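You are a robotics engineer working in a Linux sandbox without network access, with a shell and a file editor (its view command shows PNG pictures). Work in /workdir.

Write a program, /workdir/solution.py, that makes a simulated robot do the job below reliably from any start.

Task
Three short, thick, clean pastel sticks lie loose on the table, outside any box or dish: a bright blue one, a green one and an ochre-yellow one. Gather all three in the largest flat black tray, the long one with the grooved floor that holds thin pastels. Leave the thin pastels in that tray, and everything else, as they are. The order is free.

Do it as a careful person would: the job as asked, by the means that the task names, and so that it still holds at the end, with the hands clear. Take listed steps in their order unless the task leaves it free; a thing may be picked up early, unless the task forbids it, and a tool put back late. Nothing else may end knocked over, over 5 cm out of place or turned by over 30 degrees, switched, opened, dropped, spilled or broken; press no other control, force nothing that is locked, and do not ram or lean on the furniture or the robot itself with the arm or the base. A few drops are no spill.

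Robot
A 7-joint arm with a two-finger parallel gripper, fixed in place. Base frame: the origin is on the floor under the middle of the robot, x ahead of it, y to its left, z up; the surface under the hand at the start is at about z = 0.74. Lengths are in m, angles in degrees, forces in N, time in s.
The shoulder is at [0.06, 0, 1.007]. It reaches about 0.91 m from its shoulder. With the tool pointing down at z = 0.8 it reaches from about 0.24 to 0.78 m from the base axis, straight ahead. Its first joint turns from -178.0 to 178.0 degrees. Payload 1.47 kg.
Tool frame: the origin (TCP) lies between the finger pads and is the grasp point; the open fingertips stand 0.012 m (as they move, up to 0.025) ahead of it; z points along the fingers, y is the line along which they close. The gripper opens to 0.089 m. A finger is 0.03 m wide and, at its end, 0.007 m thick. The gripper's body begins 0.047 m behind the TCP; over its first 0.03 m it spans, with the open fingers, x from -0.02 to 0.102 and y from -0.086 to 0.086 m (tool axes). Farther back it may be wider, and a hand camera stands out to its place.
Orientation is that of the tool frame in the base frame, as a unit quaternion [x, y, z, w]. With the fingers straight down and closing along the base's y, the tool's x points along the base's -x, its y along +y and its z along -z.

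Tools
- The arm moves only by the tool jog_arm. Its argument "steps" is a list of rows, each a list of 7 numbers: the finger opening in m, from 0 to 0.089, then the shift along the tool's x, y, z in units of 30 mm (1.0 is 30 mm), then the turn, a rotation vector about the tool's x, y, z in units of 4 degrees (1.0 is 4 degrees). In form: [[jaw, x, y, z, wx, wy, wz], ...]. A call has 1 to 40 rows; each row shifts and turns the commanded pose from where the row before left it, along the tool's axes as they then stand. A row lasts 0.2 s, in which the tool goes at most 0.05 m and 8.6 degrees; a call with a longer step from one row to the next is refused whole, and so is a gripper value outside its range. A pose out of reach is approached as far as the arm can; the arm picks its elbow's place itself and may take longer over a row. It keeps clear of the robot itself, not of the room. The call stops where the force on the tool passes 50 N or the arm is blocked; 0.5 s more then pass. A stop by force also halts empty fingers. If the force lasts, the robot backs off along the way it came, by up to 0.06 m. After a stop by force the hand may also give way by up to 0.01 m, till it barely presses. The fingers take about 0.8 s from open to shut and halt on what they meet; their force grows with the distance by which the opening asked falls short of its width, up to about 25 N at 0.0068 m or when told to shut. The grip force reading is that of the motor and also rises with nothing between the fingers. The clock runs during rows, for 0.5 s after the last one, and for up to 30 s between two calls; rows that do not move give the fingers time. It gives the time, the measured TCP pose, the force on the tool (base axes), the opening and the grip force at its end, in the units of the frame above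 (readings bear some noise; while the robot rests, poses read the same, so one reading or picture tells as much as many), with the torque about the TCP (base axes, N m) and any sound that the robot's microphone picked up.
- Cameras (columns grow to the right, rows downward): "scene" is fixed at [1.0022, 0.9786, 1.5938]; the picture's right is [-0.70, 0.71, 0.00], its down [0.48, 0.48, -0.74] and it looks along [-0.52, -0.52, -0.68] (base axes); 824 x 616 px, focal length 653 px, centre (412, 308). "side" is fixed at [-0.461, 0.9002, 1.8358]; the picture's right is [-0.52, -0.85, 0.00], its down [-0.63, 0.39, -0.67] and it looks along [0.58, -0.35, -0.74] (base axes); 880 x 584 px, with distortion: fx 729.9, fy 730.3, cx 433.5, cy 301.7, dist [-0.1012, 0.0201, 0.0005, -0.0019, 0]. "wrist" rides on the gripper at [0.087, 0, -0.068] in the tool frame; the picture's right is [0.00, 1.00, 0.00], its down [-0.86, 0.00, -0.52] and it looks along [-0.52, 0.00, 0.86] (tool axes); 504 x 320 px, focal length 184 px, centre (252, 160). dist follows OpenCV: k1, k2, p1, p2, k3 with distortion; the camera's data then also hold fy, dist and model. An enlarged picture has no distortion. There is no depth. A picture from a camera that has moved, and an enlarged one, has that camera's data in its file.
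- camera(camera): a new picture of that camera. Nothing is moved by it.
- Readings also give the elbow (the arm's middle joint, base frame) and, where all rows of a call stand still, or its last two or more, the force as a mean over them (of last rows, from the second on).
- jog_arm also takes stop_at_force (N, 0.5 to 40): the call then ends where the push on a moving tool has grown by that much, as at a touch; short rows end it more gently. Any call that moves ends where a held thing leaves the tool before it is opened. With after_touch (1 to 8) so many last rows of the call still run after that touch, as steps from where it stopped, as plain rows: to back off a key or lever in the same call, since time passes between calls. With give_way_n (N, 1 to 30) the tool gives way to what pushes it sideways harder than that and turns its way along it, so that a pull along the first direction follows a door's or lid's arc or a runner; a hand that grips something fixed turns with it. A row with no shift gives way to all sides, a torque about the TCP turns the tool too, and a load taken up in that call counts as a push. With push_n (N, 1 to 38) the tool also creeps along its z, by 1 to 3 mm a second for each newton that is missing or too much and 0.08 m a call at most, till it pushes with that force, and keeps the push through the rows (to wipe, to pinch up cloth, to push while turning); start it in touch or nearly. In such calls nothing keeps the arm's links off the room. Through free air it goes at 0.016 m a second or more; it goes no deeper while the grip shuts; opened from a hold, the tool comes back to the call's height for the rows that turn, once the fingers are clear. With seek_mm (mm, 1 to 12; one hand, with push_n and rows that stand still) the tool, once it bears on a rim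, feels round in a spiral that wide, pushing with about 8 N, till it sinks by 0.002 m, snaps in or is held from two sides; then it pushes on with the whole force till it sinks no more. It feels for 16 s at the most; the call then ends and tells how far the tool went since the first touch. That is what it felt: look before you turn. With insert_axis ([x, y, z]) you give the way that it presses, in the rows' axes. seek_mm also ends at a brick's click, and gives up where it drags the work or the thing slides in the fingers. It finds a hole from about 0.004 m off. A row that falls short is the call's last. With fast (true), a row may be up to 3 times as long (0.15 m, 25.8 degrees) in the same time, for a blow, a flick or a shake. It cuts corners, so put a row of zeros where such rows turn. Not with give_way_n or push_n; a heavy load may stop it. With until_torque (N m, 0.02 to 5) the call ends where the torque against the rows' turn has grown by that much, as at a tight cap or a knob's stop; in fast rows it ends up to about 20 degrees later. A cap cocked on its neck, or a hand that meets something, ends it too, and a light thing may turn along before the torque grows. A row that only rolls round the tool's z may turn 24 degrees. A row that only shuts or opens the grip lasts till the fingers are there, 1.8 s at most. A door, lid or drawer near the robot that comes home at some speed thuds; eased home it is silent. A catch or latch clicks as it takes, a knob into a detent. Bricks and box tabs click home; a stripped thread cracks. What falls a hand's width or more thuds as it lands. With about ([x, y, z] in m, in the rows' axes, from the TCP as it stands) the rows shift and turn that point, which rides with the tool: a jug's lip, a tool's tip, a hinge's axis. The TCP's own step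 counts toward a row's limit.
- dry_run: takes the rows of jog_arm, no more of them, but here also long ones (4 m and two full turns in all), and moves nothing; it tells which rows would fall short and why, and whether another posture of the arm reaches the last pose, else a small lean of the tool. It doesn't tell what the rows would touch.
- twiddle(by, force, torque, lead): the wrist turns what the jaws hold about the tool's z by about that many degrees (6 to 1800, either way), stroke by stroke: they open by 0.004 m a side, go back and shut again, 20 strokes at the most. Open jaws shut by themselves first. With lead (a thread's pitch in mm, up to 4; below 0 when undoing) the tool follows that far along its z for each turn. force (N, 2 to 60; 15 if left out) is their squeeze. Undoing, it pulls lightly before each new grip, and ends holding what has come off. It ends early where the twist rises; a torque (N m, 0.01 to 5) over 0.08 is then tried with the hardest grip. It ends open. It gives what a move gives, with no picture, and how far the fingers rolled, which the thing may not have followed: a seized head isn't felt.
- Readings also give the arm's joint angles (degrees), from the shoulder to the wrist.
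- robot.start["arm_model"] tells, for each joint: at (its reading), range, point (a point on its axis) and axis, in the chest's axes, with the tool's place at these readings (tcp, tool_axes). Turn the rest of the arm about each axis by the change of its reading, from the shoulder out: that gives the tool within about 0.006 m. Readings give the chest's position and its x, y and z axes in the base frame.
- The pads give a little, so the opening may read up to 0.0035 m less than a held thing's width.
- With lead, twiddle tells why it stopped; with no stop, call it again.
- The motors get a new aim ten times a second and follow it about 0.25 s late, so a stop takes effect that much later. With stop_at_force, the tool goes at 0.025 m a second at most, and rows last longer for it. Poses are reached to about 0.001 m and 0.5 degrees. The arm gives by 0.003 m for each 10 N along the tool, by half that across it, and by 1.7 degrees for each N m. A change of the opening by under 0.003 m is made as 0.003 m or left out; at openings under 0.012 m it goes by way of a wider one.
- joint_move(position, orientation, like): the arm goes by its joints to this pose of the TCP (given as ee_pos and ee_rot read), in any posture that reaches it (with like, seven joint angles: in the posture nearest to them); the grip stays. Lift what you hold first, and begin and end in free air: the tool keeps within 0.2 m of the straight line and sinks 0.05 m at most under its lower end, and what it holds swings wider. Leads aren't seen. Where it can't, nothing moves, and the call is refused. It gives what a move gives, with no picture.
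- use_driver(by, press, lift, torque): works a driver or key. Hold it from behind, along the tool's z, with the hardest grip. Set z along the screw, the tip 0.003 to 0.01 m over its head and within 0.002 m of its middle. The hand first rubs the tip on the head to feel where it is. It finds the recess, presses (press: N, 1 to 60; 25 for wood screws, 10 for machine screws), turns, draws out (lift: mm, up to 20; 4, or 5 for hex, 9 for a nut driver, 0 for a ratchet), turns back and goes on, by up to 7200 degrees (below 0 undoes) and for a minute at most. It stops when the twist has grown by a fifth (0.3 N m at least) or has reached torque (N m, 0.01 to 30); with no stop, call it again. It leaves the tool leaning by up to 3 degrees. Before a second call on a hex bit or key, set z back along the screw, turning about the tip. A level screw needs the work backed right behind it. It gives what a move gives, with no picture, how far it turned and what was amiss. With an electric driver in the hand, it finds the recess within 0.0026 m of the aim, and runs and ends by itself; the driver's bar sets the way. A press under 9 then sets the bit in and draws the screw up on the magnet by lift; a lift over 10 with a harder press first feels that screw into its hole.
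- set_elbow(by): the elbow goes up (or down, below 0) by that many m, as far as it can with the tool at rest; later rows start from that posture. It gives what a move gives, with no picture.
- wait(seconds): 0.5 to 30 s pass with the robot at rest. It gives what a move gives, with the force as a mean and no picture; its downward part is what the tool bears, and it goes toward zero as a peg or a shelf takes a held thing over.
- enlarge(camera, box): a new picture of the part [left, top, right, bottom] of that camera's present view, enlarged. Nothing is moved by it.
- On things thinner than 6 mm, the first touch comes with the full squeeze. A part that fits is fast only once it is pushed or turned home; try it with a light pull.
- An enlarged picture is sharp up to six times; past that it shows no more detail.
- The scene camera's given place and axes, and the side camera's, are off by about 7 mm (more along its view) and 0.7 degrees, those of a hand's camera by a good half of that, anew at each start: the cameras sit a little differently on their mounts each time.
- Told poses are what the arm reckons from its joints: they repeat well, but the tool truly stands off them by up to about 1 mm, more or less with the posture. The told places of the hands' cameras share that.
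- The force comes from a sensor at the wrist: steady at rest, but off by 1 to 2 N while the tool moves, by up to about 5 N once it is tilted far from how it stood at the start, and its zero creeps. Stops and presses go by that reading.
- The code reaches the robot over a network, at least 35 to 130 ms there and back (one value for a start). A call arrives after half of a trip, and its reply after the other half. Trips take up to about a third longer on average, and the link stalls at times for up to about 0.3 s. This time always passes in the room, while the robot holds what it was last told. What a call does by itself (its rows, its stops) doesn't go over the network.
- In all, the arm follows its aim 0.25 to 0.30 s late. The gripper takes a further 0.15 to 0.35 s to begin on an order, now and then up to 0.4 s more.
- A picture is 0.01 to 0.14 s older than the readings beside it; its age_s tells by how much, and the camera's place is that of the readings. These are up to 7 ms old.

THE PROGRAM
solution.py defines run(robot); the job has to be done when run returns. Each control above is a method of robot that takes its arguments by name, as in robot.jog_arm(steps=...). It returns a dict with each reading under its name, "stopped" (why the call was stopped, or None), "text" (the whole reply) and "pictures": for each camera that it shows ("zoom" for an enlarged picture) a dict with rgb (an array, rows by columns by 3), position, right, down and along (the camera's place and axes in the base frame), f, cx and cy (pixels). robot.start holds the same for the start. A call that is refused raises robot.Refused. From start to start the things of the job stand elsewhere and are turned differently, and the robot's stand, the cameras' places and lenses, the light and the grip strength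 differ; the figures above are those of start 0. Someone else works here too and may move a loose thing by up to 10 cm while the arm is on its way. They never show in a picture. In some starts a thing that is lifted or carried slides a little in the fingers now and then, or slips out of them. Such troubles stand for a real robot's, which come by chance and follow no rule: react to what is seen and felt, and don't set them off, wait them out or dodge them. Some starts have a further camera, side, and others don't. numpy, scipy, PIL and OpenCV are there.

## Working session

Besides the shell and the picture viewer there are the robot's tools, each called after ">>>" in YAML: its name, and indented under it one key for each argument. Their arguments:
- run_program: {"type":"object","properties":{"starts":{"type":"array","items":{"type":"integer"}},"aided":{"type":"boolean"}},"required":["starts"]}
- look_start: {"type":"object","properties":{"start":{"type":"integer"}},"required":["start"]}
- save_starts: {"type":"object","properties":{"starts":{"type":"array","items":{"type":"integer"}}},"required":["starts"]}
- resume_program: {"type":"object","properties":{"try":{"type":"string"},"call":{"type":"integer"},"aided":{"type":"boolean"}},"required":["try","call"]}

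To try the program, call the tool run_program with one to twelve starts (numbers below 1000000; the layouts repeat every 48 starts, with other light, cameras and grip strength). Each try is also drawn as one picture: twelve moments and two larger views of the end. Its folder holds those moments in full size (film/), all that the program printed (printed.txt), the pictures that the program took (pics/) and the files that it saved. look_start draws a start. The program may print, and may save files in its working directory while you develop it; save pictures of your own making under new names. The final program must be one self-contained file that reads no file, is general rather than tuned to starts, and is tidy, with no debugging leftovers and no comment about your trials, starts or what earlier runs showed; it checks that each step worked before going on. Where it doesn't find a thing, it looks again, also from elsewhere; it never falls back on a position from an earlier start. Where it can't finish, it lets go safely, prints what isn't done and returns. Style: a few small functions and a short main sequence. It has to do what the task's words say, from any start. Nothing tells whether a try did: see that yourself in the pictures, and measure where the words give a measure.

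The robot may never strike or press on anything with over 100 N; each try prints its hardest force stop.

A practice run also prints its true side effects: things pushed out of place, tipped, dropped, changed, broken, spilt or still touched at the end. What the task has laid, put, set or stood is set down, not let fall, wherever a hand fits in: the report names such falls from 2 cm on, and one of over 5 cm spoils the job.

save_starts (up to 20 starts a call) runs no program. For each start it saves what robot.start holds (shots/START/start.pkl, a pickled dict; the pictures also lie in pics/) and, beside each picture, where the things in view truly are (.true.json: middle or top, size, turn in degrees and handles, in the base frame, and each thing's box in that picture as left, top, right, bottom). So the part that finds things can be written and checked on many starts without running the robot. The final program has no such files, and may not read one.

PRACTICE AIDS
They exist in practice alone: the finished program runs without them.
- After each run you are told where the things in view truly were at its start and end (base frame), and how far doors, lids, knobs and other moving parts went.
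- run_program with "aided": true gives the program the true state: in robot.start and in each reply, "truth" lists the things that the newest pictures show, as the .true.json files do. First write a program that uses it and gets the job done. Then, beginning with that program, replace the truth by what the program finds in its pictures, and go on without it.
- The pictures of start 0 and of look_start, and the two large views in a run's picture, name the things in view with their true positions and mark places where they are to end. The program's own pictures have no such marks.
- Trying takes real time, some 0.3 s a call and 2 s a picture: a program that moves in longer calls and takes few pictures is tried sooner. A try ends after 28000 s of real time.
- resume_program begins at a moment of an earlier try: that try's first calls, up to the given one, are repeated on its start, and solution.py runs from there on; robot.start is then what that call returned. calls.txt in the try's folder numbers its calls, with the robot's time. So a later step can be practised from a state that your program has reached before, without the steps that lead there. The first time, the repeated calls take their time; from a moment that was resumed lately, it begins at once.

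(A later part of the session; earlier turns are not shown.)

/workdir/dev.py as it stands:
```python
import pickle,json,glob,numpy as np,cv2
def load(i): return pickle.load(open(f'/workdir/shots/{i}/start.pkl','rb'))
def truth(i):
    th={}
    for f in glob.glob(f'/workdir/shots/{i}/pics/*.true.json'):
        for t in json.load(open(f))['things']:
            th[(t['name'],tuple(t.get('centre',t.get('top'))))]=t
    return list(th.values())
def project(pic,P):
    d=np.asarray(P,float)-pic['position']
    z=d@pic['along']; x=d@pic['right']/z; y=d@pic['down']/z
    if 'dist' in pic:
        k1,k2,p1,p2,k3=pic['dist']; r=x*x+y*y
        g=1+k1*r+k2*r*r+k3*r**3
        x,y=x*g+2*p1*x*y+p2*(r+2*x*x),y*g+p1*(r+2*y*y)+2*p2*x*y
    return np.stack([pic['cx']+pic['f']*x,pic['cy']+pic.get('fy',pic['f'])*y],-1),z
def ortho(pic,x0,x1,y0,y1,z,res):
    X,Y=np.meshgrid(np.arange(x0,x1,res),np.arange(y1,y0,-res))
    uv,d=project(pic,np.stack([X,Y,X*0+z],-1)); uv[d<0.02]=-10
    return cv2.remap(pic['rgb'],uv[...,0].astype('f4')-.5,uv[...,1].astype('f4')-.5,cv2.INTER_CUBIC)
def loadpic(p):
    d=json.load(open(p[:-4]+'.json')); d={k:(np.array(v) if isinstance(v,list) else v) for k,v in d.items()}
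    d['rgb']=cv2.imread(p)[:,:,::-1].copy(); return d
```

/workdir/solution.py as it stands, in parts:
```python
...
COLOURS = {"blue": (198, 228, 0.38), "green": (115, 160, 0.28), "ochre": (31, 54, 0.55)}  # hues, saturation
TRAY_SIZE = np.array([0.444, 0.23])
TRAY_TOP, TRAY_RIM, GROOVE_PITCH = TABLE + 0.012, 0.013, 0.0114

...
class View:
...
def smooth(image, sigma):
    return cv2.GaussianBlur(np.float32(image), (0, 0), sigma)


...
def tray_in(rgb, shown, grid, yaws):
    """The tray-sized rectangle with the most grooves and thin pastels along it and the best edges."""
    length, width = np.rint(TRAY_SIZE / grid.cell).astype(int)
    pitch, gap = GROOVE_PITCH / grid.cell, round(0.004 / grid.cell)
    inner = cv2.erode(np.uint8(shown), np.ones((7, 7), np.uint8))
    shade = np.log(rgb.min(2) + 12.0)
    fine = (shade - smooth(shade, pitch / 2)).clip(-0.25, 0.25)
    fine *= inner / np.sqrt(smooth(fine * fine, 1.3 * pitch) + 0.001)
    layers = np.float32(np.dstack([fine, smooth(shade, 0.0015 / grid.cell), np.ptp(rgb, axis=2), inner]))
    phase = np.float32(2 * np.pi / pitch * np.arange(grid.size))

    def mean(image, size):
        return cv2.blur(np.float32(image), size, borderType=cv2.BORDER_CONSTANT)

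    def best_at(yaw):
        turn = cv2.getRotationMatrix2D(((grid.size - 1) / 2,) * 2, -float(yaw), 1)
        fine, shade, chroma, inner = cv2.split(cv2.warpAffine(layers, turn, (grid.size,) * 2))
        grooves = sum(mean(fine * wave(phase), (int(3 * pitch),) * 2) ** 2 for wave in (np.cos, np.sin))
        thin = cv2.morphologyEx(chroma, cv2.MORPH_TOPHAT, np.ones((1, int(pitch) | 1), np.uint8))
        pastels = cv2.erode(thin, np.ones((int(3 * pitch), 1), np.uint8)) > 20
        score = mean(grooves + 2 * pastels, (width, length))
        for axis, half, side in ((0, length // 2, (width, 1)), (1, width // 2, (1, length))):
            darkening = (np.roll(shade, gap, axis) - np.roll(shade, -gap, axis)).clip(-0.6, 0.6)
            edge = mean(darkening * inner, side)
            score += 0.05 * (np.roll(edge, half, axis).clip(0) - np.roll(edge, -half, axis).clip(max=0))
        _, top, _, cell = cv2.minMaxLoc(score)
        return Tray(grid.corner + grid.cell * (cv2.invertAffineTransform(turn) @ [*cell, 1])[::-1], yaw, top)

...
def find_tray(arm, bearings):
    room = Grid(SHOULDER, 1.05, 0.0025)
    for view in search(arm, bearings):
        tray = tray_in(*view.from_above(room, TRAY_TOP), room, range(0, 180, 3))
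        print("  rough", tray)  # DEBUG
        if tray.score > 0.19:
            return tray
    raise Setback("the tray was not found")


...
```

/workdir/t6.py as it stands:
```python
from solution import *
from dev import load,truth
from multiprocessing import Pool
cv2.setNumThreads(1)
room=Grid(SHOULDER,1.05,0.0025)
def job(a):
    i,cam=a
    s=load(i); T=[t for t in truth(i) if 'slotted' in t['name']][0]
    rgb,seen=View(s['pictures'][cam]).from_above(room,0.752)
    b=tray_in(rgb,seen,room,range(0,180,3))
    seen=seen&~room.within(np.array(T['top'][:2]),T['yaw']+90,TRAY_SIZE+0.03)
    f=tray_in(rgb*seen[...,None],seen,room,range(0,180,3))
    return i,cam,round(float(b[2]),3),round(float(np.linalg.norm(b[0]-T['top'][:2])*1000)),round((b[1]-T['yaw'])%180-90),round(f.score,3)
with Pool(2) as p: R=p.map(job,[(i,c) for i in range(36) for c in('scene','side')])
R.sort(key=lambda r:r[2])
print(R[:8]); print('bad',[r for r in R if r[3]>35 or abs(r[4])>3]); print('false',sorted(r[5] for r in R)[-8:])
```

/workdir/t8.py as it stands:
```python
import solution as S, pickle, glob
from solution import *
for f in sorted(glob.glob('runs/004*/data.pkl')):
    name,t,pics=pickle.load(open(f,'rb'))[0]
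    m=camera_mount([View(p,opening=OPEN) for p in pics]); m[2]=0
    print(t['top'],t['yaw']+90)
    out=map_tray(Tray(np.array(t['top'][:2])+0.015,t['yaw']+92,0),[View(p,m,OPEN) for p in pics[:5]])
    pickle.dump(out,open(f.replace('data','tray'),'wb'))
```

```bash
cd /workdir; python3 - <<'E'
s=open('solution.py').read()
def rep(a,b):
    global s
    assert s.count(a)==1,(s.count(a),a); s=s.replace(a,b)
rep("TRAY_SIZE = np.array([0.444, 0.23])","TRAY_SIZE = np.array([0.45, 0.238])")
rep("TABLE + 0.012, 0.013, 0.0114","TABLE + 0.012, 0.017, 0.0114")
rep("    pitch, gap = GROOVE_PITCH / grid.cell, round(0.004 / grid.cell)\n","    pitch = GROOVE_PITCH / grid.cell\n")
rep("(np.roll(shade, gap, axis) - np.roll(shade, -gap, axis)).clip(-0.6, 0.6)","(np.roll(shade, 2, axis) - np.roll(shade, -2, axis)).clip(-0.8, 0.8)")
open('solution.py','w').write(s)
E
python3 t8.py; python3 t6.py; grep -n "^def \|^class " solution.py | tr '\n' ';' | cut -c1-2500
```

```text
[0.381, -0.746, 0.752] 269.0
  tray Tray(xy=array([ 0.3918518 , -0.74796445]), yaw=np.float64(269.5), score=0.24028129875659943)
[0.832, -0.223, 0.752] -45.0
  tray Tray(xy=array([ 0.8363934 , -0.22143503]), yaw=np.float64(-45.0), score=0.241774782538414)
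[0.746, 0.381, 0.752] -1.0
  tray Tray(xy=array([0.7449308 , 0.38813993]), yaw=np.float64(-0.5), score=0.2435348927974701)
[0.746, 0.381, 0.752] -1.0
  tray Tray(xy=array([0.74495698, 0.39113981]), yaw=np.float64(-0.5), score=0.2599716782569885)
[(3, 'side', 0.173, 14, 1, 0.106), (14, 'side', 0.181, 16, 1, 0.125), (31, 'side', 0.204, 16, 1, 0.137), (35, 'side', 0.211, 9, 1, 0.146), (18, 'side', 0.213, 12, 1, 0.187), (6, 'scene', 0.229, 25, 1, 0.129), (23, 'side', 0.229, 26, 1, 0.172), (27, 'side', 0.229, 5, 0, 0.102)]
bad [(28, 'scene', 0.229, 38, 1, 0.204), (15, 'scene', 0.259, 37, 1, 0.114), (19, 'scene', 0.321, 37, 1, 0.136), (4, 'scene', 0.332, 37, 0, 0.122)]
false [0.172, 0.174, 0.178, 0.179, 0.182, 0.186, 0.187, 0.204]
39:class Setback(Exception):;45:def wrap(angle, period=360):;49:def unit(angle):;53:def azimuth(point):;57:def radius(point):;61:def polar(distance, angle):;65:def rotation(pose):;69:def at_height(pose, z):;75:def wrist_centre(poses):;84:def in_reach(poses):;90:def fingertip(opening):;94:def hand_boxes(opening):;105:def box_points(box, spacing):;112:def hand_points(opening):;116:class Grid:;134:class View:;176:def smooth(image, sigma):;180:def sticks_in(view, grid, colour, floor=TABLE):;209:def tray_in(rgb, shown, grid, yaws):;240:def camera_mount(views):;263:def surface_points(main, others):;294:def heights_in(views, grid):;310:class Obstacles:;333:def grip_poses(stick, base, skews, shifts, opening):;351:def choose_grip(stick, grid, heights):;371:def choose_release(tray, grid, heights, pose, stick, width):;402:class Arm:;491:def search(arm, bearings):;500:def tray_lookout(tray):;505:def map_tray(tray, views):;525:def find_tray(arm, bearings):;535:def locate(arm, colour, near):;547:def find_stick(arm, colour, bearings):;559:def still_there(view, colour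, stick, floor=TABLE, within=0.006):;567:def pick_up(arm, colour, stick):;592:def lay_down(arm, release):;607:def run(robot):;
```

```bash
cd /workdir; python3 - <<'E'
s=open('solution.py').read()
def rep(a,b):
    global s
    assert s.count(a)==1,(s.count(a),a); s=s.replace(a,b)
rep("""    layers = np.float32(np.dstack([fine, smooth(shade, 0.0015 / grid.cell), np.ptp(rgb, axis=2), inner]))
""","""    coarse = cv2.morphologyEx(smooth(shade, 1), cv2.MORPH_CLOSE, np.ones((int(pitch) | 1,) * 2, np.uint8))
    layers = np.float32(np.dstack([fine, coarse, np.ptp(rgb, axis=2), inner]))
""")
rep(".clip(-0.8, 0.8)",".clip(-1, 1)")
open('solution.py','w').write(s)
E
python3 t8.py; python3 t6.py
```

```text
[0.381, -0.746, 0.752] 269.0
  tray Tray(xy=array([ 0.382, -0.747]), yaw=np.float64(270.0), score=0.22785988450050354)
[0.832, -0.223, 0.752] -45.0
  tray Tray(xy=array([ 0.83057056, -0.22694923]), yaw=np.float64(-45.5), score=0.22423617541790009)
[0.746, 0.381, 0.752] -1.0
  tray Tray(xy=array([0.745, 0.381]), yaw=np.float64(0.0), score=0.2425989806652069)
[0.746, 0.381, 0.752] -1.0
  tray Tray(xy=array([0.745, 0.392]), yaw=np.float64(0.0), score=0.24260592460632324)
[(3, 'side', 0.161, 16, 1, 0.112), (14, 'side', 0.186, 16, 1, 0.112), (31, 'side', 0.19, 16, 1, 0.143), (35, 'side', 0.192, 12, 1, 0.144), (18, 'side', 0.202, 14, 1, 0.197), (28, 'scene', 0.208, 49, 1, 0.205), (27, 'side', 0.209, 8, -3, 0.107), (23, 'side', 0.218, 31, 1, 0.182)]
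bad [(28, 'scene', 0.208, 49, 1, 0.205), (2, 'scene', 0.224, 41, 0, 0.127), (8, 'scene', 0.291, 38, 0, 0.132), (19, 'scene', 0.293, 36, 1, 0.135), (4, 'scene', 0.313, 37, 0, 0.133)]
false [0.181, 0.182, 0.187, 0.187, 0.19, 0.193, 0.197, 0.205]
```

```bash
cd /workdir; python3 - <<'E'
s=open('solution.py').read()
def rep(a,b):
    global s
    assert s.count(a)==1,(s.count(a),a); s=s.replace(a,b)
rep("edge = mean(darkening * inner, side)","edge = mean(darkening * np.abs(darkening) * inner, side)")
open('solution.py','w').write(s)
E
python3 t8.py; python3 t6.py
```

```text
[0.381, -0.746, 0.752] 269.0
  tray Tray(xy=array([ 0.38086095, -0.74686849]), yaw=np.float64(269.5), score=0.2102089524269104)
[0.832, -0.223, 0.752] -45.0
  tray Tray(xy=array([ 0.83057056, -0.22694923]), yaw=np.float64(-45.5), score=0.21068529784679413)
[0.746, 0.381, 0.752] -1.0
  tray Tray(xy=array([0.74468829, 0.37828198]), yaw=np.float64(-1.0), score=0.22119344770908356)
[0.746, 0.381, 0.752] -1.0
  tray Tray(xy=array([0.7447232 , 0.38028168]), yaw=np.float64(-1.0), score=0.22652721405029297)
[(3, 'side', 0.138, 16, 1, 0.111), (31, 'side', 0.163, 16, 1, 0.143), (35, 'side', 0.164, 12, 1, 0.138), (14, 'side', 0.177, 16, 1, 0.099), (34, 'side', 0.19, 18, 1, 0.116), (18, 'side', 0.191, 515, -89, 0.191), (27, 'side', 0.191, 12, 0, 0.103), (28, 'scene', 0.197, 524, -89, 0.197)]
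bad [(18, 'side', 0.191, 515, -89, 0.191), (28, 'scene', 0.197, 524, -89, 0.197), (24, 'side', 0.202, 43, 1, 0.139), (26, 'side', 0.237, 36, 1, 0.093), (12, 'side', 0.239, 37, 1, 0.121), (8, 'scene', 0.27, 38, 0, 0.127), (19, 'scene', 0.272, 44, 1, 0.134), (4, 'scene', 0.288, 37, 0, 0.132)]
false [0.173, 0.176, 0.181, 0.181, 0.184, 0.188, 0.191, 0.197]
```

```bash
cd /workdir; python3 - <<'E'
s=open('solution.py').read()
def rep(a,b):
    global s
    assert s.count(a)==1,(s.count(a),a); s=s.replace(a,b)
rep("score = mean(grooves + 2 * pastels, (width, length))","score = mean(grooves + 2 * pastels - 0.2 * (shade > np.log(120)), (width, length))")
rep('"""The tray-sized rectangle with the most grooves and thin pastels along it and the best edges."""','"""The dark, tray-sized rectangle with the most grooves and thin pastels along it and the best edges."""')
open('solution.py','w').write(s)
E
python3 t8.py; python3 t6.py
```

```text
[0.381, -0.746, 0.752] 269.0
  tray Tray(xy=array([ 0.38086095, -0.74686849]), yaw=np.float64(269.5), score=0.20791390538215637)
[0.832, -0.223, 0.752] -45.0
  tray Tray(xy=array([ 0.83057056, -0.22694923]), yaw=np.float64(-45.5), score=0.20870396494865417)
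[0.746, 0.381, 0.752] -1.0
  tray Tray(xy=array([0.74468829, 0.37828198]), yaw=np.float64(-1.0), score=0.21882744133472443)
[0.746, 0.381, 0.752] -1.0
  tray Tray(xy=array([0.74470575, 0.37928183]), yaw=np.float64(-1.0), score=0.2222505807876587)
[(3, 'side', 0.138, 16, 1, 0.077), (12, 'side', 0.151, 49, 1, 0.112), (31, 'side', 0.163, 16, 1, 0.082), (35, 'side', 0.163, 12, 1, 0.101), (14, 'side', 0.176, 16, 1, 0.089), (18, 'side', 0.185, 15, 1, 0.113), (28, 'scene', 0.189, 10, 1, 0.094), (34, 'side', 0.189, 18, 1, 0.088)]
bad [(12, 'side', 0.151, 49, 1, 0.112), (26, 'side', 0.19, 47, 1, 0.09), (2, 'scene', 0.203, 46, 0, 0.08), (8, 'scene', 0.269, 38, 0, 0.07), (19, 'scene', 0.271, 44, 1, 0.082), (4, 'scene', 0.288, 37, 0, 0.071)]
false [0.108, 0.11, 0.112, 0.113, 0.116, 0.118, 0.125, 0.13]
```

```bash
cd /workdir; python3 - <<'E'
s=open('solution.py').read()
def rep(a,b):
    global s
    assert s.count(a)==1,(s.count(a),a); s=s.replace(a,b)
rep("if tray.score > 0.19:","if tray.score > 0.15:")
open('solution.py','w').write(s)
E
cat > dbg.py <<'E'
import sys,pickle,numpy as np,cv2
D=pickle.load(open(sys.argv[1]+'/debug.pkl','rb')); out=[]
for name,obj,rgb,corner,H in D:
    if name=='tray': rgb=np.zeros(H.shape+(3,),'u1')+60
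    col=cv2.applyColorMap((np.sqrt(np.clip(H,0,0.135)/0.135)*255).astype('u1'),cv2.COLORMAP_TURBO)
    out.append(np.where(H[...,None]>0,0.65*col+0.35*rgb[...,::-1],rgb[...,::-1]).astype('u1'))
cv2.imwrite('view/a.png',np.hstack(out[:5]))
E
```

```text
(no output)
```

>>> run_program:
  starts: [0,27]

```text
start 0: the program ran to its end; ended at 216 s after 106 calls; force stops 0; side effects: none; picture: runs/005_start0/film.png
truly, at the start (base frame, m): soft half stick middle [0.278, 0.688, 0.747], turned -89.0 degrees; slotted pastel tray top [0.746, 0.381, 0.752], turned -91.0 degrees; soft half stick middle [0.111, 0.773, 0.747], turned -103.0 degrees; soft half stick middle [0.031, 0.654, 0.747], turned 4.0 degrees; electric pencil sharpener middle [0.335, 0.315, 0.801], turned -90.0 degrees; shavings tray middle [0.322, 0.315, 0.765], turned -90.0 degrees; bristle brush middle [0.25, 0.51, 0.746], turned -87.0 degrees; sanding paddle middle [0.192, 0.54, 0.743], turned -87.0 degrees; water bowl middle [0.375, 0.555, 0.771], turned -90.0 degrees
truly, at the end (base frame, m): soft half stick middle [0.55, 0.365, 0.759], turned -88.0 degrees; slotted pastel tray top [0.746, 0.381, 0.752], turned -91.0 degrees; soft half stick middle [0.56, 0.301, 0.759], turned 178.0 degrees; soft half stick middle [0.599, 0.365, 0.759], turned -76.0 degrees; hard pastel middle [0.565, 0.337, 0.751], turned -1.0 degrees; hard pastel middle [0.564, 0.326, 0.751], turned -1.0 degrees; hard pastel middle [0.603, 0.314, 0.751], turned -1.0 degrees; hard pastel middle [0.637, 0.386, 0.758], turned -88.0 degrees; hard pastel middle [0.604, 0.418, 0.756], turned 178.0 degrees; hard pastel middle [0.607, 0.429, 0.757], turned 177.0 degrees; hard pastel middle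 [0.586, 0.439, 0.751], turned -1.0 degrees; hard pastel middle [0.587, 0.45, 0.751], turned -1.0 degrees; hard pastel middle [0.587, 0.462, 0.751], turned -1.0 degrees; hard pastel middle [0.694, 0.336, 0.751], turned -1.0 degrees; hard pastel middle [0.706, 0.313, 0.751], turned -1.0 degrees; hard pastel middle [0.709, 0.359, 0.751], turned -1.0 degrees
.float64(73.49797762157905), misfit=np.float64(0.24135801324367864))
  seen Stick(xy=array([0.11188552, 0.77296422]), yaw=np.float64(78.18525789935877), misfit=np.float32(0.31357366)) [0.0005 0.0003]
  grip [ 0.119  0.773  0.776 78.185 16.    20.   ] 0.036 cost 5.5 gap 0.0308
  seen Stick(xy=array([0.11212769, 0.77223857]), yaw=np.float64(76.6956979307316), misfit=np.float32(0.66972405)) [ 0.0002 -0.0007]
  held 0.0151 25.0 [0.1, -0.7, -0.1] [ 7.000e-04  3.000e-04  1.000e-04 -4.832e-01 -1.812e-01 -2.888e-01] [71.1, 65.1, 21.2, 59.3, -6.6, 37.0, 6.6]
  release [ 0.561  0.295  0.788  0.    15.819 19.711] Stick(xy=array([0.559 , 0.2945]), yaw=np.float64(0.0), misfit=0) cost 31.3 gap 0.0060
  stopped: stopped in row 11: the force on the tool changed by as much as was asked; the commanded pose now lies on the row's line, as far along as the tool got [ 0.5622  0.2935  0.7881  0.1556 15.609  19.7827] [0.7, -0.5, 1.4] 0.0151
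  down [ 0.001  -0.001   0.0005  0.1556 -0.2099  0.0714] 0.0151 [0.7, -0.5, 1.4]
  seen Stick(xy=array([0.55928959, 0.30110582]), yaw=np.float64(-179.91314684031408), misfit=np.float32(0.2672795)) [0.0003 0.0066]
ochre 157.9
  guess Stick(xy=array([0.02373684, 0.65940789]), yaw=np.float64(-171.0876083166324), misfit=np.float64(0.3322618306780769))
  seen Stick(xy=array([0.03240658, 0.65410571]), yaw=np.float64(-174.26228491852146), misfit=np.float64(0.19761916247053046)) [0.0007 0.0005]
  grip [3.2000e-02 6.5500e-01 7.6800e-01 9.5738e+01 0.0000e+00 1.5000e+01] 0.052 cost 2.0 gap 0.0160
  seen Stick(xy=array([0.03314467, 0.6536338 ]), yaw=np.float64(-174.97423007888844), misfit=np.float64(0.23666806104214683)) [ 0.0007 -0.0005]
  held 0.0382 25.2 [-0.6, 0.9, 2.6] [-6.000e-04  5.000e-04  1.000e-04 -6.400e-03  4.810e-02  2.989e-01] [73.9, 44.0, 20.8, 96.0, -25.6, 28.7, 12.7]
  release [ 0.601  0.365  0.78  15.     0.048 15.299] Stick(xy=array([0.599 , 0.3645]), yaw=np.float64(105.0), misfit=0) cost 33.2 gap 0.0060
  stopped: stopped in row 10: the force on the tool changed by as much as was asked; the commanded pose now lies on the row's line, as far along as the tool got [ 6.01100e-01  3.64900e-01  7.80400e-01  1.53114e+01 -1.40000e-03
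  1.55406e+01] [0.3, -0.2, 1.8] 0.0382
  down [ 2.000e-04 -1.000e-04  6.000e-04  3.114e-01 -4.950e-02  2.417e-01] 0.0382 [0.3, -0.2, 1.8]
  seen Stick(xy=array([0.60002133, 0.36391065]), yaw=np.float64(105.49289240071911), misfit=np.float64(0.18644076339971663)) [ 0.001  -0.0006]
All three sticks are in the tray.

start 27: the program ran to its end; ended at 226 s after 108 calls; force stops 0; side effects: none; picture: runs/005_start27/film.png
truly, at the start (base frame, m): soft half stick middle [0.653, 0.377, 0.747], turned 91.0 degrees; slotted pastel tray top [0.832, -0.223, 0.752], turned -135.0 degrees; soft half stick middle [0.438, 0.498, 0.747], turned 161.0 degrees; soft half stick middle [0.481, 0.362, 0.747], turned 2.0 degrees; electric pencil sharpener middle [0.495, 0.021, 0.801], turned -135.0 degrees; shavings tray middle [0.486, 0.031, 0.765], turned -135.0 degrees; hard pastel middle [0.665, -0.133, 0.751], turned -45.0 degrees; hard pastel middle [0.673, -0.125, 0.751], turned -45.0 degrees; electric pencil sharpener cord middle [0.527, -0.25, 0.748]; bristle brush middle [0.573, 0.219, 0.746], turned -132.0 degrees; hard pastel middle [0.684, -0.168, 0.751], turned -45.0 degrees; water bowl middle [0.693, 0.163, 0.771], turned -135.0 degrees; hard pastel middle [0.76, -0.068, 0.751], turned -45.0 degrees; hard pastel middle [0.758, -0.096, 0.756], turned 133.0 degrees; hard pastel middle [0.769, -0.061, 0.751], turned -45.0 degrees; hard pastel middle [0.768, -0.09, 0.757], turned 132.0 degrees
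truly, at the end (base frame, m): soft half stick middle [0.709, -0.129, 0.759], turned -153.0 degrees; slotted pastel tray top [0.832, -0.223, 0.752], turned -135.0 degrees; soft half stick middle [0.715, -0.211, 0.759], turned -135.0 degrees; soft half stick middle [0.643, -0.156, 0.759], turned -61.0 degrees; hard pastel middle [0.665, -0.133, 0.751], turned -45.0 degrees; hard pastel middle [0.673, -0.125, 0.751], turned -45.0 degrees; hard pastel middle [0.684, -0.168, 0.751], turned -45.0 degrees; electric pencil sharpener cord middle [0.527, -0.25, 0.748]; electric pencil sharpener middle [0.495, 0.021, 0.801], turned -135.0 degrees; hard pastel middle [0.758, -0.142, 0.758], turned -133.0 degrees; hard pastel middle [0.758, -0.096, 0.756], turned 133.0 degrees; hard pastel middle [0.768, -0.09, 0.757], turned 132.0 degrees; hard pastel middle [0.76, -0.068, 0.751], turned -45.0 degrees; hard pastel middle [0.764, -0.218, 0.751], turned -45.0 degrees; hard pastel middle [0.756, -0.242, 0.751], turned -45.0 degrees; hard pastel middle [0.769, -0.061, 0.751], turned -45.0 degrees
5]), yaw=np.float64(160.8944989480193), misfit=np.float32(0.46374545)) [ 0.0004 -0.    ]
  grip [  0.449   0.497   0.774 330.894  -8.     30.   ] 0.038 cost 10.9 gap 0.0044
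  seen Stick(xy=array([0.43811727, 0.49726733]), yaw=np.float64(161.71843222509656), misfit=np.float32(0.85563457)) [0.     0.0002]
  held 0.0143 28.2 [0.4, 0.3, 0.9] [ 2.000000e-04  3.000000e-04  4.000000e-04 -3.599649e+02 -8.570000e-02
  1.434000e-01] [58.5, 51.8, 4.8, 74.7, -37.1, 67.4, 107.6]
  release [ 7.1700e-01 -2.0300e-01  7.8600e-01  4.0400e+02 -8.0860e+00  3.0143e+01] Stick(xy=array([ 0.70978263, -0.20998136]), yaw=np.float64(404.0), misfit=0) cost 35.6 gap 0.0056
  stopped: stopped in row 8: the force on the tool changed by as much as was asked; the commanded pose now lies on the row's line, as far along as the tool got [ 0.7168 -0.2028  0.7901 44.0255 -8.0986 30.1435] [0.6, 0.4, 1.5] 0.014
  down [ 2.000000e-04  6.000000e-04  4.000000e-03 -3.599745e+02 -1.300000e-02
  1.000000e-04] 0.014 [0.6, 0.4, 1.5]
  seen Stick(xy=array([ 0.71452903, -0.21139391]), yaw=np.float64(45.83056324375981), misfit=np.float32(0.5167107)) [ 0.0047 -0.0014]
ochre 168.4
  guess Stick(xy=array([0.48886911, 0.36158115]), yaw=np.float64(174.77620003131946), misfit=np.float64(0.5499571573473301))
  seen Stick(xy=array([0.47990429, 0.36085125]), yaw=np.float64(-177.22423503956412), misfit=np.float64(0.26013436320018146)) [ 0.0001 -0.    ]
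  grip [  0.476   0.362   0.773 102.776  -8.     25.   ] 0.052 cost 6.8 gap 0.0100
  seen Stick(xy=array([0.48079091, 0.36115905]), yaw=np.float64(-177.68432824303662), misfit=np.float64(0.11175186598479418)) [0.0009 0.0003]
  held 0.04 27.3 [-0.6, 0.0, 3.1] [ 3.000e-04  9.000e-04  1.300e-03  1.175e-01  3.059e-01 -1.571e-01] [4.7, 30.7, 33.6, 124.5, 18.3, 14.3, -89.6]
  release [ 6.4400e-01 -1.5100e-01  7.8700e-01  3.8900e+02 -7.6940e+00  2.4843e+01] Stick(xy=array([ 0.64178263, -0.15198136]), yaw=np.float64(479.0), misfit=0) cost 33.1 gap 0.0057
  stopped: stopped in row 6: the force on the tool changed by as much as was asked; the commanded pose now lies on the row's line, as far along as the tool got [ 0.6436 -0.1511  0.7903 29.1186 -7.715  24.685 ] [-0.2, 0.2, 1.0] 0.0385
  down [-4.000000e-04 -4.000000e-04  3.700000e-03 -3.598814e+02 -2.090000e-02
 -1.579000e-01] 0.0385 [-0.2, 0.2, 1.0]
  seen Stick(xy=array([ 0.64249302, -0.15688771]), yaw=np.float64(119.12888203526994), misfit=np.float64(0.26874365705388237)) [ 0.0007 -0.0049]
All three sticks are in the tray.
```

```bash
cd /workdir; python3 - <<'E'
import pickle,numpy as np,cv2
rows=[]
for r in('runs/005_start0','runs/005_start27'):
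    D=pickle.load(open(r+'/debug.pkl','rb')); out=[]
    for name,obj,rgb,corner,H in D:
        if name=='tray': rgb=np.zeros(H.shape+(3,),'u1')+60
        col=cv2.applyColorMap((np.sqrt(np.clip(H,0,0.135)/0.135)*255).astype('u1'),cv2.COLORMAP_TURBO)
        out.append(np.where(H[...,None]>0,0.65*col+0.35*rgb[...,::-1],rgb[...,::-1]).astype('u1'))
    rows.append(np.hstack(out[:4]))
cv2.imwrite('view/a.png',np.vstack(rows))
E
grep -h "mount\|grip\|tray T\|short" runs/005_start*/printed.txt | cut -c1-160; head -1 runs/005_start27/printed.txt
```

```text
mount [ 1.  -1.1  3.6] [0.06 0.03 0.65]
  tray Tray(xy=array([0.745 , 0.3845]), yaw=np.float64(0.0), score=0.19358761608600616)
  grip [ 0.275  0.69   0.772 91.983 -8.    15.   ] 0.026 cost 2.5 gap 0.0140
  grip [ 0.119  0.773  0.776 78.185 16.    20.   ] 0.036 cost 5.5 gap 0.0308
  grip [3.2000e-02 6.5500e-01 7.6800e-01 9.5738e+01 0.0000e+00 1.5000e+01] 0.052 cost 2.0 gap 0.0160
mount [-0.5 -1.6 -7.8] [-0.02  0.31 -0.45]
  tray Tray(xy=array([ 0.83008822, -0.22349554]), yaw=np.float64(134.0), score=0.19557978212833405)
  grip [  0.649   0.372   0.774 290.912   8.     30.   ] 0.038 cost 7.2 gap 0.0104
  grip [  0.449   0.497   0.774 330.894  -8.     30.   ] 0.038 cost 10.9 gap 0.0044
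  grip [  0.476   0.362   0.773 102.776  -8.     25.   ] 0.052 cost 6.8 gap 0.0100
[-2.8, -8.1, 0.8, 126.1, 0.2, 62.0, -0.3]
```

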